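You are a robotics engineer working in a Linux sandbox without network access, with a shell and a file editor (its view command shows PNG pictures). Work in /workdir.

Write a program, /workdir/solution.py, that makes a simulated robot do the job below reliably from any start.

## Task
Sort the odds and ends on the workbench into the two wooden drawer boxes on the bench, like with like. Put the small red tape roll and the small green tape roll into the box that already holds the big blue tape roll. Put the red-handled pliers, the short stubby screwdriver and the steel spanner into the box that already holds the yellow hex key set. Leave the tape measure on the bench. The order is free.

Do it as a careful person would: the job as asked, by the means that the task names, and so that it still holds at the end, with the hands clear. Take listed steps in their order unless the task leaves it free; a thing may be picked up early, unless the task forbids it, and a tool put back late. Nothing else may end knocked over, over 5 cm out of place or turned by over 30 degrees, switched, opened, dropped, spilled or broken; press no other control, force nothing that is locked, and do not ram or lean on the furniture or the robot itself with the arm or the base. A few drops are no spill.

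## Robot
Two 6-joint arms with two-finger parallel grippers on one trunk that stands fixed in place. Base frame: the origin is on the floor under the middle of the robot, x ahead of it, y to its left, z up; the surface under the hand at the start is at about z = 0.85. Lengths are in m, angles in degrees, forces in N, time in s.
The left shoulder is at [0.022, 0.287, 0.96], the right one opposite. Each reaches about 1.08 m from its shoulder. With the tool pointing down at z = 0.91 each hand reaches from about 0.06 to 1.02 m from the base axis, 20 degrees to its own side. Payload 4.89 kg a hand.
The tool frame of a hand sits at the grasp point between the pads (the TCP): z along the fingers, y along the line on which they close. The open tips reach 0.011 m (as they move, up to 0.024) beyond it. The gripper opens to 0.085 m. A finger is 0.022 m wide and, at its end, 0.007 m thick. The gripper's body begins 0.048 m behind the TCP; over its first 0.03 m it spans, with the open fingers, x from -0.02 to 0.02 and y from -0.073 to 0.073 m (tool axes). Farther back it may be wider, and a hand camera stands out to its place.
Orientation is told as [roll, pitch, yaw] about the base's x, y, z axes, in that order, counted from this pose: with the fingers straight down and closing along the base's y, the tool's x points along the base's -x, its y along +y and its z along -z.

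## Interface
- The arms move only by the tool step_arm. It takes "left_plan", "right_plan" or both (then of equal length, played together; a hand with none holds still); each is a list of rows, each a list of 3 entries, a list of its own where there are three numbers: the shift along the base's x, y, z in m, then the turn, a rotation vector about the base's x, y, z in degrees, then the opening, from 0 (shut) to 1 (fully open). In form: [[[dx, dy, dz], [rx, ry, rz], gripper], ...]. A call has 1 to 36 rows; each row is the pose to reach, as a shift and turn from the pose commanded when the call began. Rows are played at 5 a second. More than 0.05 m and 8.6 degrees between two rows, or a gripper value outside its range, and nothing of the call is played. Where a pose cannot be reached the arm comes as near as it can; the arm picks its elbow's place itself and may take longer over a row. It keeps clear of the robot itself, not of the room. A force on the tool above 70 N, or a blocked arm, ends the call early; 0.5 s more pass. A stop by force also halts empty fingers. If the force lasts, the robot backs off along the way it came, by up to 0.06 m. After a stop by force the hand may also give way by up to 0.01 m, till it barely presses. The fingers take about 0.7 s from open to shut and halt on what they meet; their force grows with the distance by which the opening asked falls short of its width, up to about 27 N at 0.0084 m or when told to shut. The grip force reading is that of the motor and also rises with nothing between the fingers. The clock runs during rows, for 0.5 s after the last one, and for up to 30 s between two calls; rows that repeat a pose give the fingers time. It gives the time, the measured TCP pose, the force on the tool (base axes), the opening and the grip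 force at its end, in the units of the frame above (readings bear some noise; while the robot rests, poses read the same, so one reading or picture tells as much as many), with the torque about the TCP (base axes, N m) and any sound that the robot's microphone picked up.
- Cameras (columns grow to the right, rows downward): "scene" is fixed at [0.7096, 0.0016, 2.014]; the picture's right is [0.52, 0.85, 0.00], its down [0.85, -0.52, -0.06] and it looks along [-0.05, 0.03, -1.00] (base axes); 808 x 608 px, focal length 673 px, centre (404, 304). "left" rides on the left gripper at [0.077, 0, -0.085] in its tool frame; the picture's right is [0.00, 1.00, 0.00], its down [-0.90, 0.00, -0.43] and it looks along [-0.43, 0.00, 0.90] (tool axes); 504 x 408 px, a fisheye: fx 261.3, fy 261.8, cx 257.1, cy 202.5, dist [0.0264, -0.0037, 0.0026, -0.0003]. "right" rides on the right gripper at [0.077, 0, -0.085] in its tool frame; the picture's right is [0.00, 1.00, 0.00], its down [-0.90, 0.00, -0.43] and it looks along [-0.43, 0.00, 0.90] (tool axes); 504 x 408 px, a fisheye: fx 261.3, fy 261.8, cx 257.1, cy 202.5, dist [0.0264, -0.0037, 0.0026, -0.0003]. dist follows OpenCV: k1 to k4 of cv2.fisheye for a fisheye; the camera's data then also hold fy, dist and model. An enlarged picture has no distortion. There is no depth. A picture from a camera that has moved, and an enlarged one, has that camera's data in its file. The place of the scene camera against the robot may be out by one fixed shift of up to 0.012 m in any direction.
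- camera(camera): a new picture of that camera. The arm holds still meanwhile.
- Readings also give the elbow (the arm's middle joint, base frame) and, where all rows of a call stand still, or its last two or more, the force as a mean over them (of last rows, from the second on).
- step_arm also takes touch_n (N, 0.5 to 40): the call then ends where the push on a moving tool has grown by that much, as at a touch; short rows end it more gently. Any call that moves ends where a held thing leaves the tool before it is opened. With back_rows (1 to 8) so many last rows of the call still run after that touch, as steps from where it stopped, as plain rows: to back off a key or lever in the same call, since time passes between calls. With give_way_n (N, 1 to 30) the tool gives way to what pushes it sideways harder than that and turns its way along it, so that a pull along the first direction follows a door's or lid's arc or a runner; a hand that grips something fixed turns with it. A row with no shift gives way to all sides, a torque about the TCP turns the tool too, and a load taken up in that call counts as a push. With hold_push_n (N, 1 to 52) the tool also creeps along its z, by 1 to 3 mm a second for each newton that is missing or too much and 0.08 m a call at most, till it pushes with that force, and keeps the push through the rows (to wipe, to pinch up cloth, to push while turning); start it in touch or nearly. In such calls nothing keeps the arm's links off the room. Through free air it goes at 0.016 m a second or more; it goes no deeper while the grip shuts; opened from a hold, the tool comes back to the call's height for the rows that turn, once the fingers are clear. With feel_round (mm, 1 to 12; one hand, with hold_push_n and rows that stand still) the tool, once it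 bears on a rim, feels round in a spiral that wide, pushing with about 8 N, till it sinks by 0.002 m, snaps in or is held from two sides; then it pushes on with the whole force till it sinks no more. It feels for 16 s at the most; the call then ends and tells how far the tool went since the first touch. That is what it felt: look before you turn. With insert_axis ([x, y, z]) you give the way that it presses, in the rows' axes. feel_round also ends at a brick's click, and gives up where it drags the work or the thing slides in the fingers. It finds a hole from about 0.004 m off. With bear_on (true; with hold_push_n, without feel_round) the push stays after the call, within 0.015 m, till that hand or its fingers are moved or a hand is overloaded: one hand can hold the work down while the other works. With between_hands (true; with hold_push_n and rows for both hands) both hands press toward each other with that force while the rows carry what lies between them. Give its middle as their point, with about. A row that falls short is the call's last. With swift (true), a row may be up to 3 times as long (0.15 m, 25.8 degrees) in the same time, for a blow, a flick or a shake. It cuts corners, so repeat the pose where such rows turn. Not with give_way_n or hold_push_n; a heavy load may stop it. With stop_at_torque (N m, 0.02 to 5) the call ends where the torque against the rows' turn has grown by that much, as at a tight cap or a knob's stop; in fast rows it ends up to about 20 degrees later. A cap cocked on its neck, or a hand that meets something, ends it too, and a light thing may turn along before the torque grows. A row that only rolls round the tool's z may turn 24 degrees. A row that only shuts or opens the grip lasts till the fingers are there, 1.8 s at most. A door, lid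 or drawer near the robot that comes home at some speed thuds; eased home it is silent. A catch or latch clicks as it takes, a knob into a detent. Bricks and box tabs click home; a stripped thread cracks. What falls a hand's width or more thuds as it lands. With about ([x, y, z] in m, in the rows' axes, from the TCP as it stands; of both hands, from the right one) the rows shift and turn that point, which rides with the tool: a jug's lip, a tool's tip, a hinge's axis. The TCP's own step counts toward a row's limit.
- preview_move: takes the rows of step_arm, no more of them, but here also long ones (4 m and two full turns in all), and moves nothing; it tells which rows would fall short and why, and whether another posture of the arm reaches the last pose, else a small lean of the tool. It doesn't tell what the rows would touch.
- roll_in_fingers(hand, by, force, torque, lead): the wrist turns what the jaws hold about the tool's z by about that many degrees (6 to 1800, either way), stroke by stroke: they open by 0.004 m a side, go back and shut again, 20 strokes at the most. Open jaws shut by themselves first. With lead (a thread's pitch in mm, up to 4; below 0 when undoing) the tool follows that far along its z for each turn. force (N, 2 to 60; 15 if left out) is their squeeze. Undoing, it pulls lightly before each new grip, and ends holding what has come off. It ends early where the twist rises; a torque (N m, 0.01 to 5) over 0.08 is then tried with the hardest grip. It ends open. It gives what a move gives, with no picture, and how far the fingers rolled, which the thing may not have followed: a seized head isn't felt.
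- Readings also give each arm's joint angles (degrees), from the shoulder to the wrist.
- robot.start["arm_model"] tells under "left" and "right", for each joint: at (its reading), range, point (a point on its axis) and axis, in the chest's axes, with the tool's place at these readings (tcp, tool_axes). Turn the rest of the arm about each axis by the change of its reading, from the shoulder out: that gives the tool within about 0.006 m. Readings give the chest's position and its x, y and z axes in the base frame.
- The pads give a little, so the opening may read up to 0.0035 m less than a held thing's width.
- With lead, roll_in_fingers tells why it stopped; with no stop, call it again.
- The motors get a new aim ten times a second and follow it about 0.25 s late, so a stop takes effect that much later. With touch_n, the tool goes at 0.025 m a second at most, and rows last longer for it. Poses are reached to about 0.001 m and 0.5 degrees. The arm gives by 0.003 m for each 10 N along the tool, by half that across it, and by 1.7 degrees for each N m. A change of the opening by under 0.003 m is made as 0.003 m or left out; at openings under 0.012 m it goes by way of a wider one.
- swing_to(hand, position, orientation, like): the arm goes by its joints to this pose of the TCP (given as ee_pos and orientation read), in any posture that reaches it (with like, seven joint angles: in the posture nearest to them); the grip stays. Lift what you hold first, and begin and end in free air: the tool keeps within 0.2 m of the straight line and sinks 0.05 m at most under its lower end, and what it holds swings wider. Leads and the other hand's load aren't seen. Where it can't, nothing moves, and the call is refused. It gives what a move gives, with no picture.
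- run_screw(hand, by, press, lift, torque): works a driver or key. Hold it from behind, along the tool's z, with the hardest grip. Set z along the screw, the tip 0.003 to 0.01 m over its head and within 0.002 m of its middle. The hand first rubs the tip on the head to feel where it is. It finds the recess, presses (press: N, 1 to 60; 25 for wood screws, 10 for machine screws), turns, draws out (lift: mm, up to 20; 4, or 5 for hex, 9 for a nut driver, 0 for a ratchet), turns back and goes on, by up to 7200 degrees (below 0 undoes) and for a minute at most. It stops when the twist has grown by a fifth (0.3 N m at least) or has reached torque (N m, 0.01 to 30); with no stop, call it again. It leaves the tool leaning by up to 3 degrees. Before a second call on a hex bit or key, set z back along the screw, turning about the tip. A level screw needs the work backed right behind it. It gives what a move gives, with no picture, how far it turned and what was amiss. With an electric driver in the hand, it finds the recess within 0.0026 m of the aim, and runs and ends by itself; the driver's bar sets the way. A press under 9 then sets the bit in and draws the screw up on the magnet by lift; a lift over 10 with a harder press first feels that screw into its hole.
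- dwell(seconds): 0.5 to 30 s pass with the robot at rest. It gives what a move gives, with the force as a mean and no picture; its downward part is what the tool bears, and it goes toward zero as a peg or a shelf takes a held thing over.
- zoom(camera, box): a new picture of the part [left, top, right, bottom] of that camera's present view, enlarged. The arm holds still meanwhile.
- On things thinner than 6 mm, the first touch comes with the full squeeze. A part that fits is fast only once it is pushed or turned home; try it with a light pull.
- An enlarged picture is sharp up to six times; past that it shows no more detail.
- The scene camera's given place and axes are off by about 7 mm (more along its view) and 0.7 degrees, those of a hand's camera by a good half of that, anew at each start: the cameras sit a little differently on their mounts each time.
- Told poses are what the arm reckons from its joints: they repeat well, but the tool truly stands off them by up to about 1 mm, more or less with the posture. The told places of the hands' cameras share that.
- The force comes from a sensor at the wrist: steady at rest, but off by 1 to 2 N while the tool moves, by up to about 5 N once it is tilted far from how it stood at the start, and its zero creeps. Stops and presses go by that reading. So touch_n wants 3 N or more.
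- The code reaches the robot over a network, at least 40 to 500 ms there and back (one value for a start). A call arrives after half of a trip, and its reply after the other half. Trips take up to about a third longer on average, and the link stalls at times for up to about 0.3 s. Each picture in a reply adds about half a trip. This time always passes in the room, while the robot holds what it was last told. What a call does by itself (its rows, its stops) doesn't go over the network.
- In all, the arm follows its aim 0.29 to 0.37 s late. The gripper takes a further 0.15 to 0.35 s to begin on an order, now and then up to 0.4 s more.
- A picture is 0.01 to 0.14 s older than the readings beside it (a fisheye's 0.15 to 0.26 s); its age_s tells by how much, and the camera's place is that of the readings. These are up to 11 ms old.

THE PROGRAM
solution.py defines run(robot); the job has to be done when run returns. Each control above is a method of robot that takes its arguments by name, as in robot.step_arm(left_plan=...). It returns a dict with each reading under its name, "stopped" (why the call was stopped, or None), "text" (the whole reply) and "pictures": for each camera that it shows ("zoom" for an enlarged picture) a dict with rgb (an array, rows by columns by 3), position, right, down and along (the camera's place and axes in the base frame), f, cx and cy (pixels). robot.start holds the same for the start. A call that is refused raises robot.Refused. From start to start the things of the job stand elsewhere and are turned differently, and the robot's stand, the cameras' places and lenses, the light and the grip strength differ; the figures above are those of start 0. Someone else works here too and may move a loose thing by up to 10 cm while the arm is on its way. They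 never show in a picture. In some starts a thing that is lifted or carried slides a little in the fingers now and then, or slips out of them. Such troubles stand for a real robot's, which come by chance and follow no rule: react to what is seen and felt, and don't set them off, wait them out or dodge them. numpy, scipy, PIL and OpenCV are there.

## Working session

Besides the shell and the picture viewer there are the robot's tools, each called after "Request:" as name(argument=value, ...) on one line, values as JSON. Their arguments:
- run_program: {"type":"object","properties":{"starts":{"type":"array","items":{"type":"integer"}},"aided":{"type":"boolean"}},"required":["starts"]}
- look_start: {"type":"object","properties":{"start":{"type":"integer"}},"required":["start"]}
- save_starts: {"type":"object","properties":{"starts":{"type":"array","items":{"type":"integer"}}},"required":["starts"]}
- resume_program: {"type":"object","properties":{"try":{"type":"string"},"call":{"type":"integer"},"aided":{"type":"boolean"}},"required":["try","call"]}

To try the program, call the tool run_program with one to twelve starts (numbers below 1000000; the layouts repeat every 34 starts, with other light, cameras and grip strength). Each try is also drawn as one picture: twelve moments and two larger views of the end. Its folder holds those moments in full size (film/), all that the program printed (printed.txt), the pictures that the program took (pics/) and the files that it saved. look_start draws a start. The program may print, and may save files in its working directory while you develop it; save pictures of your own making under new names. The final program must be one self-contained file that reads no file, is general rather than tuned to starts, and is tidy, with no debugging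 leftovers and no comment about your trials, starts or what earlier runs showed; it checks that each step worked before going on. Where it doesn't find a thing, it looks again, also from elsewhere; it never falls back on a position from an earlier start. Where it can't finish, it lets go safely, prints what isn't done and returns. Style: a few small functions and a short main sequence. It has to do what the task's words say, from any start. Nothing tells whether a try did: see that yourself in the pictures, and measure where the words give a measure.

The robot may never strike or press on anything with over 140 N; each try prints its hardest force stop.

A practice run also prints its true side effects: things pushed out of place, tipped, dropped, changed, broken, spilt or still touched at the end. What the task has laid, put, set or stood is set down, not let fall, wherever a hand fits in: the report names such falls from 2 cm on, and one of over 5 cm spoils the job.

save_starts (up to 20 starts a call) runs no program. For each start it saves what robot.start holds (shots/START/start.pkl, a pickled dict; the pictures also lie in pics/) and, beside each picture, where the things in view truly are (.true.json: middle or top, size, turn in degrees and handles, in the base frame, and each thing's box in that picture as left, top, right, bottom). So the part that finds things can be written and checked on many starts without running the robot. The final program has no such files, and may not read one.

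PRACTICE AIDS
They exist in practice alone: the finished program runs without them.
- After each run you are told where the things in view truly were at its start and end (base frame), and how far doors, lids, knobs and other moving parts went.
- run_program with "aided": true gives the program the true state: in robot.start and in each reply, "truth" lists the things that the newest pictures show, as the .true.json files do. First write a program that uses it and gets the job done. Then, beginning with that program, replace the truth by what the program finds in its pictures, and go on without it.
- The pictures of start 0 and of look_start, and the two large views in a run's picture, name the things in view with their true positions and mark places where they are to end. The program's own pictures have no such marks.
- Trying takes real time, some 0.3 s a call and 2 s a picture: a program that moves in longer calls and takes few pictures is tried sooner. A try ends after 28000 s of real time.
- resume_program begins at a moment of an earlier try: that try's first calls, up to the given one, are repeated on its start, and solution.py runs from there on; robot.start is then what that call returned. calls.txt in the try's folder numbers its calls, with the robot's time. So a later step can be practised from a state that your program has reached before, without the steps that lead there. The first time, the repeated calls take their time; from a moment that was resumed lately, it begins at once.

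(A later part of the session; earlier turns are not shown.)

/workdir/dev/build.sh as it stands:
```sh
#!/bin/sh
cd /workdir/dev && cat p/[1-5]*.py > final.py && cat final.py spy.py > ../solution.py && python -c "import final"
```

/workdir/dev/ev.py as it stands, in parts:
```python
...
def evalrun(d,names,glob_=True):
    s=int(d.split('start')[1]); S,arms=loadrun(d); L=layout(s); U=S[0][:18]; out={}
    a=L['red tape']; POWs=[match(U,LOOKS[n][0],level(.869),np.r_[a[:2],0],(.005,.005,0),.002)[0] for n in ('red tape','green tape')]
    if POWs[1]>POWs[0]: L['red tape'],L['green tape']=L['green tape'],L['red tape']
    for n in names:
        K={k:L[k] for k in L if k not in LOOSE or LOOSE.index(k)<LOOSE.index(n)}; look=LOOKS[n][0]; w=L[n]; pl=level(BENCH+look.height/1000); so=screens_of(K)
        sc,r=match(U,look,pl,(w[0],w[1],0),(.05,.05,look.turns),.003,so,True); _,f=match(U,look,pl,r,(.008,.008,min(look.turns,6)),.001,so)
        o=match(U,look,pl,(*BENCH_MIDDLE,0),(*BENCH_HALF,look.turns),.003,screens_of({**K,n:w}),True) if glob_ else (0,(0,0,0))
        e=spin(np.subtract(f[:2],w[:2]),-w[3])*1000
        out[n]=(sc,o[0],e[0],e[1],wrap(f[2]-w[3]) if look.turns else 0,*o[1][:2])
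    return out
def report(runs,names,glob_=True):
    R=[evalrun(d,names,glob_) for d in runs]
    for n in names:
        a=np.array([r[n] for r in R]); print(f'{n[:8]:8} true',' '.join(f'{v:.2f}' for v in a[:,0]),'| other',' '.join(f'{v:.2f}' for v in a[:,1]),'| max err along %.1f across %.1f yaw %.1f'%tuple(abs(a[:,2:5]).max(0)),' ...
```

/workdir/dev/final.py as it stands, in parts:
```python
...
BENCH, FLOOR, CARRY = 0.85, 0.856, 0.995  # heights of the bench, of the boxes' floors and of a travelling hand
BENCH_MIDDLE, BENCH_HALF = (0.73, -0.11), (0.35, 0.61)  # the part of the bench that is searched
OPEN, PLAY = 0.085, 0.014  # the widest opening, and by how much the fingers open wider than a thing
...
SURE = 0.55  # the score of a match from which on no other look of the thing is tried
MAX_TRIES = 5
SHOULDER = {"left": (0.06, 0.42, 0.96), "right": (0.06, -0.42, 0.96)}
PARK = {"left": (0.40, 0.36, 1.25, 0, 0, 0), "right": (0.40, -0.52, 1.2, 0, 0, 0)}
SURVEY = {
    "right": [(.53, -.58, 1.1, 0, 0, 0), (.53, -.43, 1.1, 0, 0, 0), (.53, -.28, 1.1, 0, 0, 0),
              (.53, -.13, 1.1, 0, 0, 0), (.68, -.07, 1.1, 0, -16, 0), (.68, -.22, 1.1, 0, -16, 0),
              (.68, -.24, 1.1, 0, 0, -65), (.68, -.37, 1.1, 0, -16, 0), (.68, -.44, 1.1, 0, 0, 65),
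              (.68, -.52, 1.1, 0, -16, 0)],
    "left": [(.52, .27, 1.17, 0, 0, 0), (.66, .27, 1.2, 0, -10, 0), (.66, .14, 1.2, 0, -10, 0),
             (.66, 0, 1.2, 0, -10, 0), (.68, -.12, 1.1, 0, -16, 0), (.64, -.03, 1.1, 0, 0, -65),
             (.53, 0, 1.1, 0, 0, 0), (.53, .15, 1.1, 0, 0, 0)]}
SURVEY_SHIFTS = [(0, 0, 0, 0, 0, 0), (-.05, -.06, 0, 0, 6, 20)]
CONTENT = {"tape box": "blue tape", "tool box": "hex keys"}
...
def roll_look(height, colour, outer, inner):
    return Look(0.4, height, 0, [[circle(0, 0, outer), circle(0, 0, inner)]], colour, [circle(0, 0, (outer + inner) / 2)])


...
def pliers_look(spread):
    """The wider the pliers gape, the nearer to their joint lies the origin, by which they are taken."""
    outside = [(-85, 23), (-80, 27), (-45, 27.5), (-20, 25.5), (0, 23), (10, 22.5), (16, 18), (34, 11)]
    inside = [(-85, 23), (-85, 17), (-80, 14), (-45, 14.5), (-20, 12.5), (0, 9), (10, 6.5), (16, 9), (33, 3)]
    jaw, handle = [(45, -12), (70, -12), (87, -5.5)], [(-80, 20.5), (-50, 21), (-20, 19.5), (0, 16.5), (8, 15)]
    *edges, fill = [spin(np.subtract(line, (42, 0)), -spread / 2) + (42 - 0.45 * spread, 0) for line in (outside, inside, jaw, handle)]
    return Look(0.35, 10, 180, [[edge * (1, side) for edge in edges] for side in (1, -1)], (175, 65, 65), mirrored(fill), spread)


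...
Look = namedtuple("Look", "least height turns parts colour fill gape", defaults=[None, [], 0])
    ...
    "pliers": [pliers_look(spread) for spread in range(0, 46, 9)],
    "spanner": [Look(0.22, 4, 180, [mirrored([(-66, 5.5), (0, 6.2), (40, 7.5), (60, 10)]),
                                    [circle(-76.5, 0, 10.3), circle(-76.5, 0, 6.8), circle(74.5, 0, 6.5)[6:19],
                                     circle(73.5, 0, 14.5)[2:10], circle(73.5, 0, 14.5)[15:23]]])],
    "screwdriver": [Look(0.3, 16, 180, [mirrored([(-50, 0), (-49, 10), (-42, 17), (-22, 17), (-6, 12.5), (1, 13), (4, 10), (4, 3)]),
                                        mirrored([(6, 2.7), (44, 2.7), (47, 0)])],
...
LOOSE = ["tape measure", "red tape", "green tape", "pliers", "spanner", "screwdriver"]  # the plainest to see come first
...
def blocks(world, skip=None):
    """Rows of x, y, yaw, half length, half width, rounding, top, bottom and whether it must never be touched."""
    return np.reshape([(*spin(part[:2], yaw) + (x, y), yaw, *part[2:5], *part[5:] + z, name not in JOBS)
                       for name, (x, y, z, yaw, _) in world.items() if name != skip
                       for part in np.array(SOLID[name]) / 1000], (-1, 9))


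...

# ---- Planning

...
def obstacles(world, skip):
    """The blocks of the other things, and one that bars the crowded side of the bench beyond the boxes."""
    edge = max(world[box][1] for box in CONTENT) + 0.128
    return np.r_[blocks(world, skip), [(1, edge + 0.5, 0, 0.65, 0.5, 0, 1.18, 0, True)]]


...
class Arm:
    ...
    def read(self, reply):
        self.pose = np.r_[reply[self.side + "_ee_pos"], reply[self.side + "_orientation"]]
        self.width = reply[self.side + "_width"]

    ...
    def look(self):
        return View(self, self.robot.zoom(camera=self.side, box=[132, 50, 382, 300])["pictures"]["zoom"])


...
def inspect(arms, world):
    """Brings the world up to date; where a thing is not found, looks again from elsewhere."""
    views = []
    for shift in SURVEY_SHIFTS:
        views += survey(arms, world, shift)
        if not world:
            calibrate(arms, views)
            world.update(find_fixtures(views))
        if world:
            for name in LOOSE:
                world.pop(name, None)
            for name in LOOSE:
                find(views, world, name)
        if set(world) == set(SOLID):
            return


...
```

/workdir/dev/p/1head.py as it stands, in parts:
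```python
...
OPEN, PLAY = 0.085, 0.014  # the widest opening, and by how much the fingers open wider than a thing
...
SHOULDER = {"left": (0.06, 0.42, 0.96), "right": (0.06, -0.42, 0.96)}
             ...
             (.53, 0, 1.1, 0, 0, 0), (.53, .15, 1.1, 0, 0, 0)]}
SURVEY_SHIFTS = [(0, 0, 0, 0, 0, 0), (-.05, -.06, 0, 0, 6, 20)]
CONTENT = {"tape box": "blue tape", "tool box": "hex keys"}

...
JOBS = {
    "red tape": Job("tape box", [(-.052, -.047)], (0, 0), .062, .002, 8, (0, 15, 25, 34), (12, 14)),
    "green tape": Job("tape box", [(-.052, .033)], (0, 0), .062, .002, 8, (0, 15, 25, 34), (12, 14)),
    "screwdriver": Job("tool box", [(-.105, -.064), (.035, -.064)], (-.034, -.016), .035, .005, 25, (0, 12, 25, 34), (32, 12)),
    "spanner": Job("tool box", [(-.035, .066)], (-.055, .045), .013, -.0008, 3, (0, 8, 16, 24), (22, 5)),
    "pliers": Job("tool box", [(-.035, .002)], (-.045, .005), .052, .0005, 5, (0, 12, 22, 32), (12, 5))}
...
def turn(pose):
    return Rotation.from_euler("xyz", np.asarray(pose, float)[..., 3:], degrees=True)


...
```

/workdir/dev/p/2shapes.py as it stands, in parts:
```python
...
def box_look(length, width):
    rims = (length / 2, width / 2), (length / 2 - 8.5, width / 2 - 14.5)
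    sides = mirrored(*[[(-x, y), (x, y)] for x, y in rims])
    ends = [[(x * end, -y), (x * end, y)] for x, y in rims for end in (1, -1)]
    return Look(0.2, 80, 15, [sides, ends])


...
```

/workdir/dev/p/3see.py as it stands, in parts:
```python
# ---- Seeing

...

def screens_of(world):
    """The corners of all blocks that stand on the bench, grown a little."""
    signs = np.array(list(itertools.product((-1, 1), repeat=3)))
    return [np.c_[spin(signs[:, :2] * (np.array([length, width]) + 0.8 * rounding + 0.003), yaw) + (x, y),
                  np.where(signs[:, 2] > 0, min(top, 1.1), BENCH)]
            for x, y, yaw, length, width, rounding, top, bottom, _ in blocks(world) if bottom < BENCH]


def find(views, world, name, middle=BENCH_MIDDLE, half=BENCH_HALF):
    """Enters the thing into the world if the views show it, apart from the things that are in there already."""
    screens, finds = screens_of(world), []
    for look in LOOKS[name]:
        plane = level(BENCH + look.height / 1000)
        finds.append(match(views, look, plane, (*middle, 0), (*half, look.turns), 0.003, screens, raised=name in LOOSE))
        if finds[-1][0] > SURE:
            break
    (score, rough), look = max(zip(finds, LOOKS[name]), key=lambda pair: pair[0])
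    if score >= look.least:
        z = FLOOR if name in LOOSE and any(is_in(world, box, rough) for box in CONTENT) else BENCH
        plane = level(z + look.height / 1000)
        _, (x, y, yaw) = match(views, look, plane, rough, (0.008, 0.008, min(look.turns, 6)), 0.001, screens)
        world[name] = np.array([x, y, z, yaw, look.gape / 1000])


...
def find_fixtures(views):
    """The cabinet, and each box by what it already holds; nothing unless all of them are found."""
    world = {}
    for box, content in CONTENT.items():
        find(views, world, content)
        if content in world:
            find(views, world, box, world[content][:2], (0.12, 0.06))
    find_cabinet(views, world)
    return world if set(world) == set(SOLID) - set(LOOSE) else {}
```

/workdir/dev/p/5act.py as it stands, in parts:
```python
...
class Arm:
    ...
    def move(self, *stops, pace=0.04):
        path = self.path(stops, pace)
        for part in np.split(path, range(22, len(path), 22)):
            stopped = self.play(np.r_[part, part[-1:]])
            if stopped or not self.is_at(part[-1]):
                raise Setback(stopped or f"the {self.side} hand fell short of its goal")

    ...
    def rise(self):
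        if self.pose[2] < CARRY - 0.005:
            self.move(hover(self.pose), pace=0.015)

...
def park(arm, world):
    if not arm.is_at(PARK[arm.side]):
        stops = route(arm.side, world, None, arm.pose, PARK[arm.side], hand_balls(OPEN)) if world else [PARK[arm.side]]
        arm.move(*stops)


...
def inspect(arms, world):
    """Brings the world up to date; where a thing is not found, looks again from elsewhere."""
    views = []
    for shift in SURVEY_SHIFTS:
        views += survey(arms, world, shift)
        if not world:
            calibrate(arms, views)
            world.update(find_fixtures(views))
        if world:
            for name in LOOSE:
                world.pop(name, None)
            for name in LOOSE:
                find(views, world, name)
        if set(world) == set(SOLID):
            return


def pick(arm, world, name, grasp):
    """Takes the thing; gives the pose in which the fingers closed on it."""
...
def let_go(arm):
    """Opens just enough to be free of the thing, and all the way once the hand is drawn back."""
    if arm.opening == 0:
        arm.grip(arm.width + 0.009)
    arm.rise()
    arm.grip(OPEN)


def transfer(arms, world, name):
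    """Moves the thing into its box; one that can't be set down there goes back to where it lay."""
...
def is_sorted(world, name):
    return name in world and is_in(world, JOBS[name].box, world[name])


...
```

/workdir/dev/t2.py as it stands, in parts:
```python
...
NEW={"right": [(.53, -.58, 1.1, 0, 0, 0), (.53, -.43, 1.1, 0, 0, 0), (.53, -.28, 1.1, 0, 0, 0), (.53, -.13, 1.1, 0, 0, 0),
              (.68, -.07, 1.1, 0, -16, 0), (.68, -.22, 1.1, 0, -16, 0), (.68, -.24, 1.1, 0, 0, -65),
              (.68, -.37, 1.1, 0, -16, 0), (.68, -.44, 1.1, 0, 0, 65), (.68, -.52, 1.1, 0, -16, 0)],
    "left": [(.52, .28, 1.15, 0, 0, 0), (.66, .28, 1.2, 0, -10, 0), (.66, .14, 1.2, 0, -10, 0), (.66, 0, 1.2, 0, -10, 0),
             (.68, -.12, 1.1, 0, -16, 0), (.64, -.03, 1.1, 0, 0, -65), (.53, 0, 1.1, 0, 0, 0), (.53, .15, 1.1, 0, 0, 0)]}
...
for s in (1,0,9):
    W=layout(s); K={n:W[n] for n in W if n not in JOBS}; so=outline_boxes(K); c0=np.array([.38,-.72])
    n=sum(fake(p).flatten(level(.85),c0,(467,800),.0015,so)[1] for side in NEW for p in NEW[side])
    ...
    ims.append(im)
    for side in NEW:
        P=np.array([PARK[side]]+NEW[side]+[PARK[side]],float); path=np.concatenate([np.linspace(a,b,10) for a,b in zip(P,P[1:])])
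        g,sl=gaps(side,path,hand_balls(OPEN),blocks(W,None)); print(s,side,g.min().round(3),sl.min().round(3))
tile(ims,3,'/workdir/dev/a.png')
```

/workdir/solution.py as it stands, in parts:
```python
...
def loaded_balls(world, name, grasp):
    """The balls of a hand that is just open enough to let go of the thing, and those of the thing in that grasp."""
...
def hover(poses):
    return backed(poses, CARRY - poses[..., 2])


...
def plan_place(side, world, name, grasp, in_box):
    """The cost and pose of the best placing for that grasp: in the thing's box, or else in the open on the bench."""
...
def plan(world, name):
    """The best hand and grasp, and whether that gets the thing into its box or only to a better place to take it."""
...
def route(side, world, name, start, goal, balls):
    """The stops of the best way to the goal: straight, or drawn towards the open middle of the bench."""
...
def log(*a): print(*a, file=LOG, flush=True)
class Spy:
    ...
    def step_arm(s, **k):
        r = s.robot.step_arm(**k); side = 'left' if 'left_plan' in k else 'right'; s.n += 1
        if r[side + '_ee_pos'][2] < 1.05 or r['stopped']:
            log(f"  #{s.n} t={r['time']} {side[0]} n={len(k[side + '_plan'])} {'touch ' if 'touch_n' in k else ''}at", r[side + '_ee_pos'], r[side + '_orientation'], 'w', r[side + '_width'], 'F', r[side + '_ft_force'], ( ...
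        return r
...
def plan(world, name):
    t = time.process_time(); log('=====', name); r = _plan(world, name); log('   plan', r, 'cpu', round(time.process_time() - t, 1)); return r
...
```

```bash
cd /workdir/dev && cat > sub.py <<'E'
def sub(p,*pairs):
    s=open(p).read()
    for a,b in pairs:
        assert s.count(a)==1,(p,a,s.count(a))
        s=s.replace(a,b)
    open(p,'w').write(s)
def between(p,a,b):
    s=open(p).read(); i=s.index(a); return s[i:s.index(b,i)]
E
python - <<'E'
from sub import *
s=open('final.py').read(); open('p/3see.py','w').write(s[s.index('# ---- Seeing'):s.index('# ---- Planning')])
sub('p/3see.py',("name, middle=BENCH_MIDDLE, half=BENCH_HALF)","name, middle, half)"),("        find(views, world, content)\n","        find(views, world, content, BENCH_MIDDLE, BENCH_HALF)\n"))
s=open('p/3see.py').read()+'''def find_loose(views, world):
    """Looks for the loose things anew, all over the bench from its front edge on."""
    for name in LOOSE:
        world.pop(name, None)
    for name in LOOSE:
        find(views, world, name, outer_box(world) + (0.04, -0.45), (0.345, 0.55))


'''
open('p/3see.py','w').write(s)
s=open('p/1head.py').read()+'''def outer_box(world):
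    """The x and y of the box that stands farthest to the left."""
    return max((world[box][:2] for box in CONTENT), key=lambda place: place[1])


'''
open('p/1head.py','w').write(s)
sub('p/1head.py',(between('p/1head.py','SURVEY = {','SURVEY_SHIFTS'),'''SURVEY = {
    "right": [(.46, -.58, 1.1, 0, -12, 0), (.58, -.43, 1.1, 0, 6, 0), (.46, -.28, 1.1, 0, -12, 0),
              (.58, -.13, 1.1, 0, 6, 0), (.68, -.07, 1.1, 0, -16, 0), (.60, -.22, 1.1, 0, -28, 0),
              (.68, -.24, 1.1, 0, 0, -65), (.68, -.37, 1.1, 0, -16, 0), (.68, -.44, 1.1, 0, 0, 65),
              (.60, -.50, 1.1, 0, -28, 0)],
    "left": [(.52, .27, 1.17, 0, 0, 0), (.66, .27, 1.2, 0, -10, 0), (.66, .14, 1.2, 0, -10, 0),
             (.66, 0, 1.2, 0, -10, 0), (.62, -.12, 1.1, 0, -30, 0), (.64, -.03, 1.1, 0, 0, -65),
             (.46, 0, 1.1, 0, -12, 0), (.58, .13, 1.1, 0, 6, 0)]}
'''),("MAX_TRIES = 5","MAX_TRIES = 8"),("the part of the bench that is searched","the part of the bench that the survey shows"))
sub('p/4plan.py',("    edge = max(world[box][1] for box in CONTENT) + 0.128\n","    edge = outer_box(world)[1] + 0.128\n"))
sub('p/5act.py',('''            for name in LOOSE:
                world.pop(name, None)
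            for name in LOOSE:
                find(views, world, name)
''','''            find_loose(views, world)
'''))
sub('p/2shapes.py',("Look(0.4, height","Look(0.33, height"),("Look(0.35, 10","Look(0.2, 10"),("Look(0.22, 4","Look(0.18, 4"),("Look(0.3, 16","Look(0.18, 16"))
sub('ev.py',("(*BENCH_MIDDLE,0),(*BENCH_HALF,look.turns)","(*(outer_box(L)+(.04,-.45)),0),(.345,.55,look.turns)"))
sub('t2.py',(between('t2.py','NEW=','ims=[]'),'NEW=SURVEY\n'),('outline_boxes','screens_of'),('blocks(W,None)','obstacles(W,None)'),("    for side in NEW:\n        P=np.array([PARK[side]]+NEW[side]+[PARK[side]],float)","    for side,sh in itertools.product(NEW,SURVEY_SHIFTS):\n        P=np.array([PARK[side]]+list(np.add(NEW[side],sh))+[PARK[side]],float)"))
E
cat > t5.py <<'E'
exec(open('/workdir/dev/ev.py').read())
report([f'{sys.argv[1]}_start{s}' for s in sys.argv[3:]],sys.argv[2].split(','))
E
(python t5.py 011 spanner,screwdriver 6 10 11 14 16 17 18 19 > o1.txt 2>&1 &); rm -f a.png; python t2.py; sleep 50; cat o1.txt; ls a.png
```

```text
1 right 0.079 0.086
1 right 0.125 0.061
1 left 0.02 0.065
1 left 0.035 0.038
0 right 0.132 0.086
0 right 0.173 0.061
0 left 0.087 0.065
0 left 0.087 0.038
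9 right 0.157 0.086
9 right 0.177 0.061
9 left 0.053 0.065
9 left 0.059 0.038
a.png
```

View /workdir/dev/a.png

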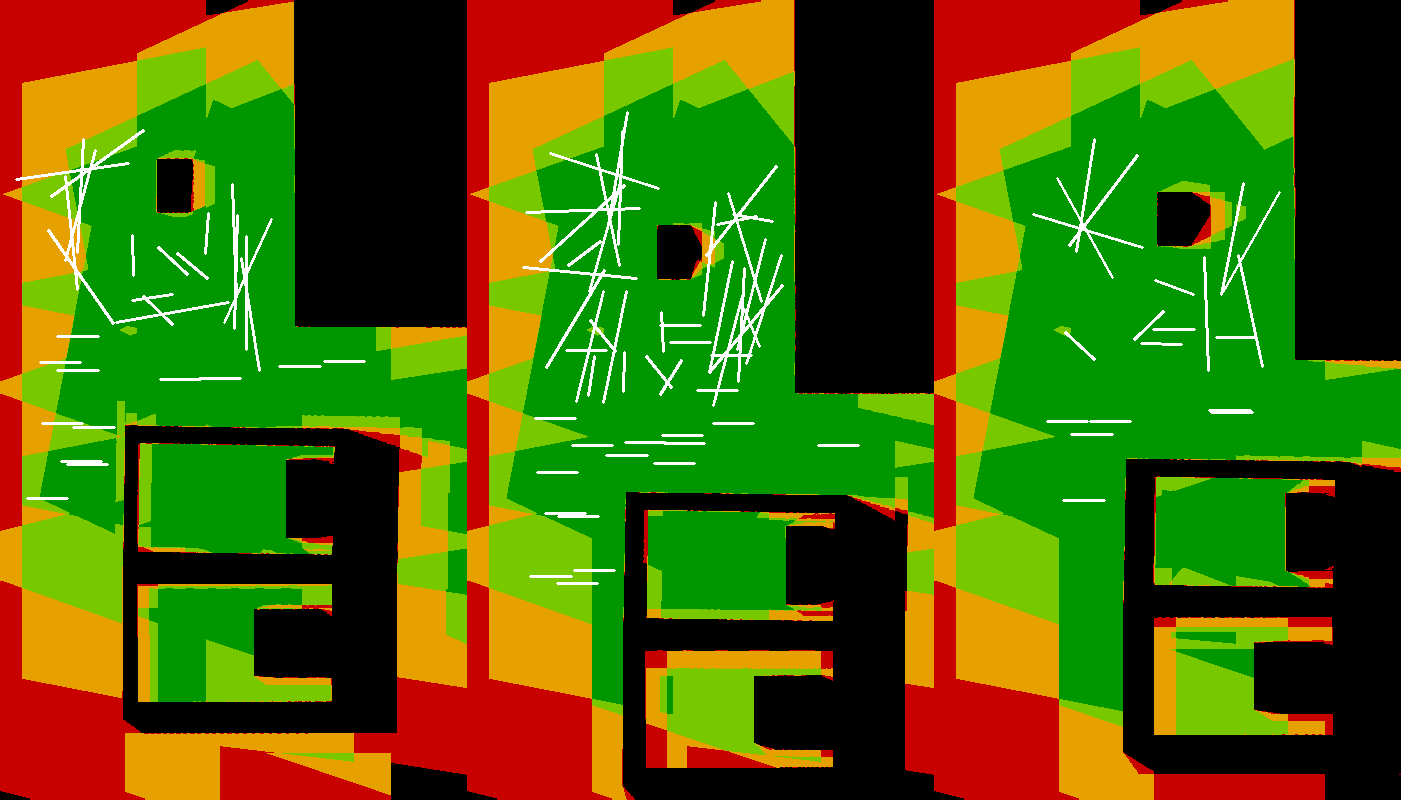

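```bash
sleep 30; cat /workdir/dev/o1.txt
```

```text
spanner  true 0.47 0.39 0.49 0.39 0.32 0.52 0.48 0.41 | other 0.09 0.11 0.11 0.14 0.15 0.15 0.06 0.10 | max err along 1.9 across 2.2 yaw 1.1 | worst other at [ 0.76  -0.192]
screwdri true 0.43 0.48 0.54 0.49 0.48 0.54 0.28 0.47 | other 0.11 0.08 0.07 0.14 0.19 0.12 0.11 0.09 | max err along 3.1 across 2.6 yaw 3.1 | worst other at [ 0.509 -0.106]
```

```bash
cd /workdir/dev && python - <<'E'
from sub import *
sub('p/1head.py',("SURVEY_SHIFTS = [(0, 0, 0, 0, 0, 0), (-.05, -.06, 0, 0, 6, 20)]\n",
"# The first look and the second: the shift of the survey's poses, and how much of a look's least score is asked for.\nSURVEY_ROUNDS = [((0, 0, 0, 0, 0, 0), 1), ((-.05, -.06, 0, 0, 6, 20), 0.6)]\n"))
sub('p/2shapes.py',("Look(0.33, height","Look(0.45, height"),("Look(0.2, 10","Look(0.35, 10"),("Look(0.18, 4","Look(0.27, 4"),("Look(0.18, 16","Look(0.3, 16"),("Look(0.2, 80","Look(0.27, 80"))
sub('p/3see.py',("name, middle, half):","name, middle, half, strictness=1):"),("if score >= look.least:","if score >= strictness * look.least:"),
("def find_loose(views, world):","def find_loose(views, world, strictness):"),("(0.345, 0.55))","(0.345, 0.55), strictness)"))
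sub('p/5act.py',("for shift in SURVEY_SHIFTS:","for shift, strictness in SURVEY_ROUNDS:"),("find_loose(views, world)","find_loose(views, world, strictness)"))
sub('t2.py',('SURVEY_SHIFTS','[r[0] for r in SURVEY_ROUNDS]'))
E
cat > drop.py <<'E'

# ---- DEV: lets things go on the carry path, to practise recovery
def landed(robot):
    out = {}
    for t in robot.robot.camera(camera='scene')['truth']:
        if t['name'] in ('insulating tape', 'pliers', 'spanner', 'stubby screwdriver', 'tape measure'): log('   TRUE', t['name'], t['centre'], t['yaw'], 'tilt', t['tilt'], t['foot_top_z'], t['size'])
    robot.n += 1
def run(robot):
    robot = Spy(robot); arms, world = {side: Arm(robot, side) for side in SHOULDER}, {}
    rng = np.random.default_rng(int(abs(robot.start['pictures']['scene']['rgb'].sum())))
    inspect(arms, world)
    for name in list(JOBS)[::-1]:
        try:
            side, grasp, in_box = plan(world, name); arm = arms[side]
            park(arms['left' if side == 'right' else 'right'], world)
            try:
                grasp = pick(arm, world, name, grasp); place = plan_place(side, world, name, grasp, True)[1]; arm.rise()
                path = arm.path(route(side, world, name, arm.pose, hover(place), loaded_balls(world, name, grasp)), 0.03)
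                k = int(rng.uniform(0.35, 0.95) * len(path))
                if k > 6: arm.move(*path[:k - 3], pace=0.05)
                path = arm.path(path[max(k - 3, 0):k + 3], 0.05)[:-1]
                turns = (turn(path) * turn(arm.pose).inv()).as_rotvec(degrees=True)
                arm.read(robot.step_arm(**{side + '_plan': [[list(p[:3] - arm.pose[:3]), list(t), 1] for p, t in zip(path, turns)]})); arm.opening = OPEN
                log('DROPPED', name, arm.pose); world.pop(name)
            finally: let_go(arm)
        except (Setback, KeyError) as why: log('nodrop', name, why)
    for arm in arms.values(): park(arm, world)
    landed(robot)
    tries = dict.fromkeys(JOBS, 0)
    while sum(tries.values()) < int(NTRIES):
        inspect(arms, world)
        waiting = [name for name in JOBS if name in world and not is_sorted(world, name) and tries[name] < 2]
        if not waiting: break
        name = min(waiting, key=lambda name: tries[name]); tries[name] += 1
        try: transfer(arms, world, name)
        except Setback as why: log('SETBACK', name, why)
    else: inspect(arms, world)
    for arm in arms.values(): park(arm, world)
    landed(robot); print([n for n in JOBS if not is_sorted(world, n)])
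E
./build.sh; (cat drop.py; echo "NTRIES = 0") >> ../solution.py; python -c "import ast;ast.parse(open('/workdir/solution.py').read())"
```

```text
(no output)
```

Request:
run_program(starts=[34,36,37,38,39,41,42,43,46,47,52,53], aided=true)

```text
start 34: the program ran to its end; ended at 424 s after 168 calls; force stops 0; side effects: pliers was dropped, not set down; stubby screwdriver was dropped, not set down; spanner was dropped, not set down; insulating tape was let fall 4 cm into its place; pliers was let fall 11 cm into its place; stubby screwdriver was let fall 10 cm into its place; picture: runs/012_start34/film.png
truly, at the start (base frame, m): insulating tape middle [0.513, -0.092, 0.859], turned -43.0 degrees; drawer box middle [0.781, 0.344, 0.89], turned -90.0 degrees; insulating tape middle [0.7, -0.232, 0.859], turned -82.0 degrees; pliers middle [0.549, -0.237, 0.858], turned 121.0 degrees; drawer box middle [0.783, 0.128, 0.89], turned -89.0 degrees; stubby screwdriver middle [0.809, -0.393, 0.866], turned 9.0 degrees; spanner middle [0.825, -0.256, 0.854], turned -72.0 degrees; tape measure middle [0.69, -0.34, 0.883], turned -90.0 degrees; hex key set middle [0.883, 0.128, 0.87], turned -90.0 degrees
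truly, at the end (base frame, m): insulating tape middle [0.529, -0.176, 0.859], turned -43.0 degrees; drawer box middle [0.781, 0.344, 0.89], turned -90.0 degrees; insulating tape middle [0.72, 0.217, 0.939], turned 161.0 degrees; pliers middle [0.655, -0.041, 0.858], turned 158.0 degrees; drawer box middle [0.783, 0.128, 0.89], turned -89.0 degrees; stubby screwdriver middle [0.706, -0.05, 0.877], turned 20.0 degrees; spanner middle [0.753, -0.014, 0.854], turned -20.0 degrees; drawer front middle [0.423, 0.594, 0.955], turned -90.0 degrees; drawer front middle [0.403, 0.602, 0.955], turned -90.0 degrees; drawer front middle [0.527, 0.592, 0.942], turned -90.0 degrees; drawer front middle [0.584, 0.592, 0.958], turned -90.0 degrees; cabinet door middle [0.713, 0.59, 1.035], turned -90.0 degrees
['red tape', 'green tape', 'screwdriver', 'spanner', 'pliers']

start 36: the program ran to its end; ended at 388 s after 168 calls; force stops 0; side effects: insulating tape was dropped, not set down; pliers was dropped, not set down; stubby screwdriver was dropped, not set down; insulating tape was let fall 12 cm into its place; pliers was let fall 9 cm into its place; stubby screwdriver was let fall 10 cm into its place; picture: runs/012_start36/film.png
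truly, at the start (base frame, m): insulating tape middle [0.497, -0.064, 0.859], turned 99.0 degrees; drawer box middle [0.731, 0.344, 0.89], turned -90.0 degrees; insulating tape middle [0.511, 0.077, 0.859], turned 123.0 degrees; pliers middle [0.508, -0.31, 0.858], turned 105.0 degrees; drawer box middle [0.733, 0.128, 0.89], turned -89.0 degrees; stubby screwdriver middle [0.691, -0.27, 0.866], turned 94.0 degrees; spanner middle [0.639, -0.151, 0.854], turned 170.0 degrees; tape measure middle [0.64, -0.34, 0.883], turned -90.0 degrees; hex key set middle [0.833, 0.128, 0.87], turned -90.0 degrees; masking tape middle [0.811, 0.344, 0.868], turned -90.0 degrees
truly, at the end (base frame, m): insulating tape middle [0.718, 0.184, 0.887], turned 176.0 degrees; drawer box middle [0.731, 0.344, 0.89], turned -90.0 degrees; insulating tape middle [0.523, 0.129, 0.859], turned 32.0 degrees; pliers middle [0.593, -0.102, 0.859], turned 136.0 degrees; drawer box middle [0.733, 0.128, 0.89], turned -89.0 degrees; stubby screwdriver middle [0.759, -0.164, 0.864], turned -99.0 degrees; spanner middle [0.638, -0.151, 0.854], turned 170.0 degrees; drawer front middle [0.373, 0.594, 0.955], turned -90.0 degrees; drawer front middle [0.353, 0.602, 0.955], turned -90.0 degrees; drawer front middle [0.477, 0.592, 0.942], turned -90.0 degrees; drawer front middle [0.534, 0.592, 0.958], turned -90.0 degrees; cabinet door middle [0.663, 0.59, 1.035], turned -90.0 degrees; cabinet door middle [0.682, 0.596, 1.036], turned -90.0 degrees; tape measure middle [0.64, -0.34, 0.883], turned -90.0 degrees
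['red tape', 'green tape', 'screwdriver', 'spanner', 'pliers']

start 37: the program ran to its end; ended at 392 s after 159 calls; force stops 0; side effects: pliers was dropped, not set down; spanner was dropped, not set down; insulating tape was let fall 4 cm into its place; pliers was let fall 12 cm into its place; spanner was let fall 10 cm into its place; picture: runs/012_start37/film.png
truly, at the start (base frame, m): insulating tape middle [0.497, -0.166, 0.859], turned -119.0 degrees; drawer box middle [0.731, 0.294, 0.89], turned -90.0 degrees; insulating tape middle [0.65, -0.101, 0.859], turned -144.0 degrees; pliers middle [0.495, -0.321, 0.858], turned 84.0 degrees; drawer box middle [0.733, 0.078, 0.89], turned -89.0 degrees; stubby screwdriver middle [0.617, -0.204, 0.866], turned 45.0 degrees; spanner middle [0.734, -0.262, 0.854], turned -88.0 degrees; tape measure middle [0.64, -0.39, 0.883], turned -90.0 degrees
truly, at the end (base frame, m): insulating tape middle [0.635, 0.174, 0.939], turned -44.0 degrees; drawer box middle [0.731, 0.294, 0.89], turned -90.0 degrees; insulating tape middle [0.672, -0.089, 0.859], turned -149.0 degrees; pliers middle [0.601, -0.15, 0.866], turned 48.0 degrees; drawer box middle [0.733, 0.078, 0.89], turned -89.0 degrees; stubby screwdriver middle [0.617, -0.204, 0.866], turned 46.0 degrees; spanner middle [0.716, -0.182, 0.864], turned -61.0 degrees; drawer front middle [0.373, 0.544, 0.955], turned -90.0 degrees; drawer front middle [0.353, 0.552, 0.955], turned -90.0 degrees; drawer front middle [0.476, 0.542, 0.942], turned -90.0 degrees; drawer front middle [0.534, 0.542, 0.958], turned -90.0 degrees; cabinet door middle [0.663, 0.54, 1.035], turned -90.0 degrees; cabinet door middle [0.682, 0.546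, 1.036], turned -90.0 degrees; tape measure middle [0.64, -0.39, 0.883], turned -90.0 degrees
['red tape', 'green tape', 'screwdriver', 'spanner', 'pliers']

start 38: the program ran to its end; ended at 356 s after 128 calls; force stops 0; side effects: insulating tape was dropped, not set down; pliers was dropped, not set down; stubby screwdriver was dropped, not set down; spanner was dropped, not set down; insulating tape was let fall 11 cm into its place; pliers was let fall 10 cm into its place; picture: runs/012_start38/film.png
truly, at the start (base frame, m): insulating tape middle [0.74, -0.226, 0.859], turned -101.0 degrees; drawer box middle [0.831, 0.294, 0.89], turned -90.0 degrees; insulating tape middle [0.827, -0.102, 0.859], turned -11.0 degrees; pliers middle [0.613, -0.381, 0.858], turned 17.0 degrees; drawer box middle [0.833, 0.078, 0.89], turned -89.0 degrees; stubby screwdriver middle [0.599, -0.201, 0.866], turned -136.0 degrees; spanner middle [0.828, -0.362, 0.854], turned -79.0 degrees; tape measure middle [0.74, -0.39, 0.883], turned -90.0 degrees
truly, at the end (base frame, m): insulating tape middle [0.75, -0.221, 0.859], turned -105.0 degrees; drawer box middle [0.831, 0.294, 0.89], turned -90.0 degrees; insulating tape middle [0.802, 0.131, 0.865], turned 54.0 degrees; pliers middle [0.682, -0.246, 0.867], turned 9.0 degrees; drawer box middle [0.833, 0.078, 0.89], turned -89.0 degrees; stubby screwdriver middle [0.566, 0.134, 0.864], turned 138.0 degrees; spanner middle [0.76, -0.052, 0.854], turned -175.0 degrees; drawer front middle [0.473, 0.544, 0.955], turned -90.0 degrees; drawer front middle [0.453, 0.552, 0.955], turned -90.0 degrees; drawer front middle [0.576, 0.542, 0.942], turned -90.0 degrees; drawer front middle [0.634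, 0.542, 0.958], turned -90.0 degrees
['red tape', 'green tape', 'screwdriver', 'spanner', 'pliers']

start 39: the program ran to its end; ended at 406 s after 160 calls; force stops 0; side effects: insulating tape was dropped, not set down; pliers was dropped, not set down; insulating tape was let fall 12 cm into its place; insulating tape was let fall 4 cm into its place; pliers was let fall 11 cm into its place; picture: runs/012_start39/film.png
truly, at the start (base frame, m): insulating tape middle [0.58, -0.088, 0.859], turned -142.0 degrees; drawer box middle [0.831, 0.294, 0.89], turned -90.0 degrees; insulating tape middle [0.605, 0.031, 0.859], turned 33.0 degrees; pliers middle [0.641, -0.415, 0.858], turned 127.0 degrees; drawer box middle [0.833, 0.078, 0.89], turned -89.0 degrees; stubby screwdriver middle [0.702, -0.232, 0.866], turned 136.0 degrees; spanner middle [0.789, -0.249, 0.854], turned 88.0 degrees; tape measure middle [0.74, -0.39, 0.883], turned -90.0 degrees
truly, at the end (base frame, m): insulating tape middle [0.573, 0.011, 0.859], turned -9.0 degrees; drawer box middle [0.831, 0.294, 0.89], turned -90.0 degrees; insulating tape middle [0.694, 0.143, 0.939], turned 65.0 degrees; pliers middle [0.706, -0.187, 0.858], turned 151.0 degrees; drawer box middle [0.833, 0.078, 0.89], turned -89.0 degrees; stubby screwdriver middle [0.702, -0.232, 0.866], turned 136.0 degrees; spanner middle [0.789, -0.249, 0.854], turned 88.0 degrees; drawer front middle [0.473, 0.544, 0.955], turned -90.0 degrees; drawer front middle [0.453, 0.552, 0.955], turned -90.0 degrees; drawer front middle [0.576, 0.542, 0.942], turned -90.0 degrees; drawer front middle [0.634, 0.542, 0.958], turned -90.0 degrees
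['red tape', 'green tape', 'screwdriver', 'spanner', 'pliers']

start 41: the program ran to its end; ended at 362 s after 124 calls; force stops 0; side effects: stubby screwdriver was dropped, not set down; spanner was dropped, not set down; stubby screwdriver was let fall 12 cm into its place; spanner was let fall 7 cm into its place; picture: runs/012_start41/film.png
truly, at the start (base frame, m): insulating tape middle [0.648, -0.056, 0.859], turned 115.0 degrees; drawer box middle [0.781, 0.344, 0.89], turned -90.0 degrees; insulating tape middle [0.777, -0.187, 0.859], turned 142.0 degrees; pliers middle [0.599, -0.469, 0.858], turned -80.0 degrees; drawer box middle [0.783, 0.128, 0.89], turned -89.0 degrees; stubby screwdriver middle [0.673, -0.222, 0.866], turned 87.0 degrees; spanner middle [0.792, -0.403, 0.854], turned -52.0 degrees; tape measure middle [0.69, -0.34, 0.883], turned -90.0 degrees
truly, at the end (base frame, m): insulating tape middle [0.65, -0.063, 0.859], turned 119.0 degrees; drawer box middle [0.781, 0.344, 0.89], turned -90.0 degrees; insulating tape middle [0.78, -0.186, 0.859], turned 141.0 degrees; pliers middle [0.723, -0.156, 0.858], turned -62.0 degrees; drawer box middle [0.783, 0.128, 0.89], turned -89.0 degrees; stubby screwdriver middle [0.543, 0.012, 0.86], turned -121.0 degrees; spanner middle [0.709, -0.008, 0.854], turned 13.0 degrees; drawer front middle [0.423, 0.594, 0.955], turned -90.0 degrees; drawer front middle [0.403, 0.602, 0.955], turned -90.0 degrees; drawer front middle [0.527, 0.592, 0.942], turned -90.0 degrees; drawer front middle [0.584, 0.592, 0.958], turned -90.0 degrees; cabinet door middle [0.713, 0.59, 1.035], turned -90.0 degrees
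['red tape', 'green tape', 'screwdriver', 'spanner', 'pliers']

start 42: the program ran to its end; ended at 428 s after 163 calls; force stops 0; side effects: pliers was dropped, not set down; spanner was dropped, not set down; insulating tape was let fall 3 cm into its place; pliers was let fall 11 cm into its place; stubby screwdriver was let fall 3 cm into its place; spanner was let fall 11 cm into its place; picture: runs/012_start42/film.png
truly, at the start (base frame, m): insulating tape middle [0.62, -0.036, 0.859], turned 132.0 degrees; drawer box middle [0.781, 0.344, 0.89], turned -90.0 degrees; insulating tape middle [0.779, -0.085, 0.859], turned 152.0 degrees; pliers middle [0.557, -0.202, 0.858], turned -76.0 degrees; drawer box middle [0.783, 0.128, 0.89], turned -89.0 degrees; stubby screwdriver middle [0.668, -0.162, 0.866], turned 52.0 degrees; spanner middle [0.799, -0.227, 0.854], turned -50.0 degrees; tape measure middle [0.69, -0.34, 0.883], turned -90.0 degrees
truly, at the end (base frame, m): insulating tape middle [0.597, -0.027, 0.859], turned 153.0 degrees; drawer box middle [0.781, 0.344, 0.89], turned -90.0 degrees; insulating tape middle [0.734, 0.223, 0.939], turned -3.0 degrees; pliers middle [0.637, -0.031, 0.871], turned -41.0 degrees; drawer box middle [0.783, 0.128, 0.89], turned -89.0 degrees; stubby screwdriver middle [0.662, -0.158, 0.866], turned 57.0 degrees; spanner middle [0.795, -0.209, 0.854], turned -50.0 degrees; drawer front middle [0.423, 0.594, 0.955], turned -90.0 degrees; drawer front middle [0.403, 0.602, 0.955], turned -90.0 degrees; drawer front middle [0.527, 0.592, 0.942], turned -90.0 degrees; drawer front middle [0.584, 0.592, 0.958], turned -90.0 degrees; cabinet door middle [0.713, 0.59, 1.035], turned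 -90.0 degrees
['red tape', 'green tape', 'screwdriver', 'spanner', 'pliers']

start 43: the program ran to its end; ended at 444 s after 160 calls; force stops 0; side effects: pliers was dropped, not set down; stubby screwdriver was dropped, not set down; spanner was dropped, not set down; pliers was let fall 12 cm into its place; stubby screwdriver was let fall 8 cm into its place; spanner was let fall 12 cm into its place; picture: runs/012_start43/film.png
truly, at the start (base frame, m): insulating tape middle [0.645, -0.088, 0.859], turned 19.0 degrees; drawer box middle [0.831, 0.294, 0.89], turned -90.0 degrees; insulating tape middle [0.824, -0.105, 0.859], turned 146.0 degrees; pliers middle [0.613, -0.381, 0.858], turned 61.0 degrees; drawer box middle [0.833, 0.078, 0.89], turned -89.0 degrees; stubby screwdriver middle [0.741, -0.289, 0.866], turned 21.0 degrees; spanner middle [0.855, -0.253, 0.854], turned 78.0 degrees; tape measure middle [0.74, -0.39, 0.883], turned -90.0 degrees
truly, at the end (base frame, m): insulating tape middle [0.631, -0.084, 0.859], turned 19.0 degrees; drawer box middle [0.831, 0.294, 0.89], turned -90.0 degrees; insulating tape middle [0.839, -0.114, 0.859], turned 150.0 degrees; pliers middle [0.731, -0.136, 0.858], turned 35.0 degrees; drawer box middle [0.833, 0.078, 0.89], turned -89.0 degrees; stubby screwdriver middle [0.621, 0.088, 0.897], turned 171.0 degrees; spanner middle [0.796, 0.036, 0.86], turned 18.0 degrees; drawer front middle [0.473, 0.544, 0.955], turned -90.0 degrees; drawer front middle [0.453, 0.552, 0.955], turned -90.0 degrees; drawer front middle [0.576, 0.542, 0.942], turned -90.0 degrees; drawer front middle [0.634, 0.542, 0.958], turned -90.0 degrees
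['red tape', 'green tape', 'screwdriver', 'pliers']

start 46: the program crashed; ended at 243 s after 77 calls; force stops 0; side effects: pliers was dropped, not set down; stubby screwdriver was dropped, not set down; pliers was let fall 9 cm into its place; stubby screwdriver was let fall 11 cm into its place; picture: runs/012_start46/film.png
truly, at the start (base frame, m): insulating tape middle [0.545, 0.155, 0.859], turned 115.0 degrees; drawer box middle [0.781, 0.344, 0.89], turned -90.0 degrees; insulating tape middle [0.938, -0.052, 0.859], turned 60.0 degrees; pliers middle [0.558, -0.379, 0.858], turned 138.0 degrees; drawer box middle [0.783, 0.128, 0.89], turned -89.0 degrees; stubby screwdriver middle [0.584, -0.216, 0.866], turned -127.0 degrees; spanner middle [0.761, -0.245, 0.854], turned -78.0 degrees; tape measure middle [0.69, -0.34, 0.883], turned -90.0 degrees
truly, at the end (base frame, m): insulating tape middle [0.545, 0.155, 0.859], turned 115.0 degrees; drawer box middle [0.781, 0.344, 0.89], turned -90.0 degrees; insulating tape middle [0.938, -0.052, 0.859], turned 60.0 degrees; pliers middle [0.638, -0.185, 0.858], turned 152.0 degrees; drawer box middle [0.783, 0.128, 0.89], turned -89.0 degrees; stubby screwdriver middle [0.673, 0.139, 0.872], turned 147.0 degrees; spanner middle [0.813, -0.319, 0.854], turned -78.0 degrees; hex key set middle [0.883, 0.128, 0.87], turned -90.0 degrees; masking tape middle [0.861, 0.344, 0.868], turned -90.0 degrees
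Traceback (most recent call last):
  File "solution.py", line 775, in run
    for arm in arms.values(): park(arm, world)
                              ~~~~^^^^^^^^^^^^
  File "solution.py", line 604, in park
    arm.move(*stops)
    ~~~~~~~~^^^^^^^^
  File "solution.py", line 574, in move
    raise Setback(stopped or f"the {self.side} hand fell short of its goal")
<run_path>.Setback: the left hand fell short of its goal

start 47: the program ran to its end; ended at 405 s after 170 calls; force stops 0; side effects: insulating tape was dropped, not set down; pliers was dropped, not set down; stubby screwdriver was dropped, not set down; insulating tape was let fall 4 cm into its place; insulating tape was let fall 10 cm into its place; pliers was let fall 12 cm into its place; picture: runs/012_start47/film.png
truly, at the start (base frame, m): insulating tape middle [0.451, 0.028, 0.859], turned -77.0 degrees; drawer box middle [0.731, 0.244, 0.89], turned -90.0 degrees; insulating tape middle [0.83, -0.17, 0.859], turned 134.0 degrees; pliers middle [0.522, -0.481, 0.858], turned -36.0 degrees; drawer box middle [0.733, 0.028, 0.89], turned -89.0 degrees; stubby screwdriver middle [0.669, -0.321, 0.866], turned -140.0 degrees; spanner middle [0.75, -0.28, 0.854], turned -90.0 degrees; tape measure middle [0.64, -0.44, 0.883], turned -90.0 degrees
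truly, at the end (base frame, m): insulating tape middle [0.587, 0.133, 0.939], turned -128.0 degrees; drawer box middle [0.731, 0.244, 0.89], turned -90.0 degrees; insulating tape middle [0.767, -0.034, 0.887], turned -177.0 degrees; pliers middle [0.573, -0.339, 0.858], turned -39.0 degrees; drawer box middle [0.733, 0.028, 0.89], turned -89.0 degrees; stubby screwdriver middle [0.655, -0.029, 0.87], turned -154.0 degrees; spanner middle [0.732, -0.287, 0.854], turned -84.0 degrees; drawer front middle [0.373, 0.494, 0.955], turned -90.0 degrees; drawer front middle [0.353, 0.502, 0.955], turned -90.0 degrees; drawer front middle [0.477, 0.492, 0.942], turned -90.0 degrees; drawer front middle [0.534, 0.492, 0.958], turned -90.0 degrees; cabinet door middle [0.663, 0.49, 1.035], turned -90.0 degrees; cabinet door middle [0.682, 0.496, 1.036], turned -90.0 degrees; tape measure middle [0.64, -0.44, 0.883], turned -90.0 degrees; cabinet door middle [0.765, 0.492, 1.035], turned -90.0 degrees
['red tape', 'green tape', 'spanner', 'pliers']

start 52: the program ran to its end; ended at 506 s after 202 calls; force stops 0; side effects: insulating tape was dropped, not set down; insulating tape was dropped, not set down; spanner was dropped, not set down; insulating tape was let fall 12 cm into its place; insulating tape was let fall 10 cm into its place; spanner was let fall 10 cm into its place; picture: runs/012_start52/film.png
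truly, at the start (base frame, m): insulating tape middle [0.506, 0.094, 0.859], turned 1.0 degrees; drawer box middle [0.781, 0.294, 0.89], turned -90.0 degrees; insulating tape middle [0.528, 0.0, 0.859], turned -94.0 degrees; pliers middle [0.554, -0.447, 0.858], turned 178.0 degrees; drawer box middle [0.783, 0.078, 0.89], turned -89.0 degrees; stubby screwdriver middle [0.807, -0.278, 0.866], turned 68.0 degrees; spanner middle [0.602, -0.249, 0.854], turned -78.0 degrees; tape measure middle [0.69, -0.39, 0.883], turned -90.0 degrees
truly, at the end (base frame, m): insulating tape middle [0.553, 0.156, 0.859], turned -29.0 degrees; drawer box middle [0.781, 0.294, 0.89], turned -90.0 degrees; insulating tape middle [0.611, 0.051, 0.88], turned -88.0 degrees; pliers middle [0.61, -0.185, 0.858], turned 109.0 degrees; drawer box middle [0.783, 0.078, 0.89], turned -89.0 degrees; stubby screwdriver middle [0.807, -0.278, 0.866], turned 68.0 degrees; spanner middle [0.707, -0.171, 0.854], turned -74.0 degrees; drawer front middle [0.423, 0.544, 0.955], turned -90.0 degrees; drawer front middle [0.403, 0.552, 0.955], turned -90.0 degrees; drawer front middle [0.527, 0.542, 0.942], turned -90.0 degrees; drawer front middle [0.584, 0.542, 0.958], turned -90.0 degrees; cabinet door middle [0.713, 0.54, 1.035], turned -90.0 degrees; cabinet door middle [0.732, 0.546, 1.036], turned -90.0 degrees
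['red tape', 'green tape', 'screwdriver', 'spanner', 'pliers']

start 53: the program ran to its end; ended at 425 s after 174 calls; force stops 0; side effects: insulating tape was dropped, not set down; pliers was dropped, not set down; stubby screwdriver was dropped, not set down; spanner was dropped, not set down; insulating tape was let fall 11 cm into its place; pliers was let fall 7 cm into its place; picture: runs/012_start53/film.png
truly, at the start (base frame, m): insulating tape middle [0.521, 0.021, 0.859], turned 0.0 degrees; drawer box middle [0.731, 0.344, 0.89], turned -90.0 degrees; insulating tape middle [0.471, -0.076, 0.859], turned 49.0 degrees; pliers middle [0.507, -0.325, 0.858], turned 93.0 degrees; drawer box middle [0.733, 0.128, 0.89], turned -89.0 degrees; stubby screwdriver middle [0.579, -0.237, 0.866], turned 89.0 degrees; spanner middle [0.732, -0.259, 0.854], turned -92.0 degrees; tape measure middle [0.64, -0.34, 0.883], turned -90.0 degrees
truly, at the end (base frame, m): insulating tape middle [0.621, 0.292, 0.865], turned -94.0 degrees; drawer box middle [0.731, 0.344, 0.89], turned -90.0 degrees; insulating tape middle [0.624, 0.234, 0.939], turned -38.0 degrees; pliers middle [0.51, -0.365, 0.858], turned 92.0 degrees; drawer box middle [0.733, 0.128, 0.89], turned -89.0 degrees; stubby screwdriver middle [0.691, 0.116, 0.872], turned 95.0 degrees; spanner middle [0.715, -0.091, 0.854], turned -112.0 degrees; drawer front middle [0.373, 0.594, 0.955], turned -90.0 degrees; drawer front middle [0.353, 0.602, 0.955], turned -90.0 degrees; drawer front middle [0.477, 0.592, 0.942], turned -90.0 degrees; drawer front middle [0.534, 0.592, 0.958], turned -90.0 degrees; cabinet door middle [0.663, 0.59, 1.035], turned -90.0 degrees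; cabinet door middle [0.682, 0.596, 1.036], turned -90.0 degrees; tape measure middle [0.64, -0.34, 0.883], turned -90.0 degrees
['green tape', 'spanner', 'pliers']
```

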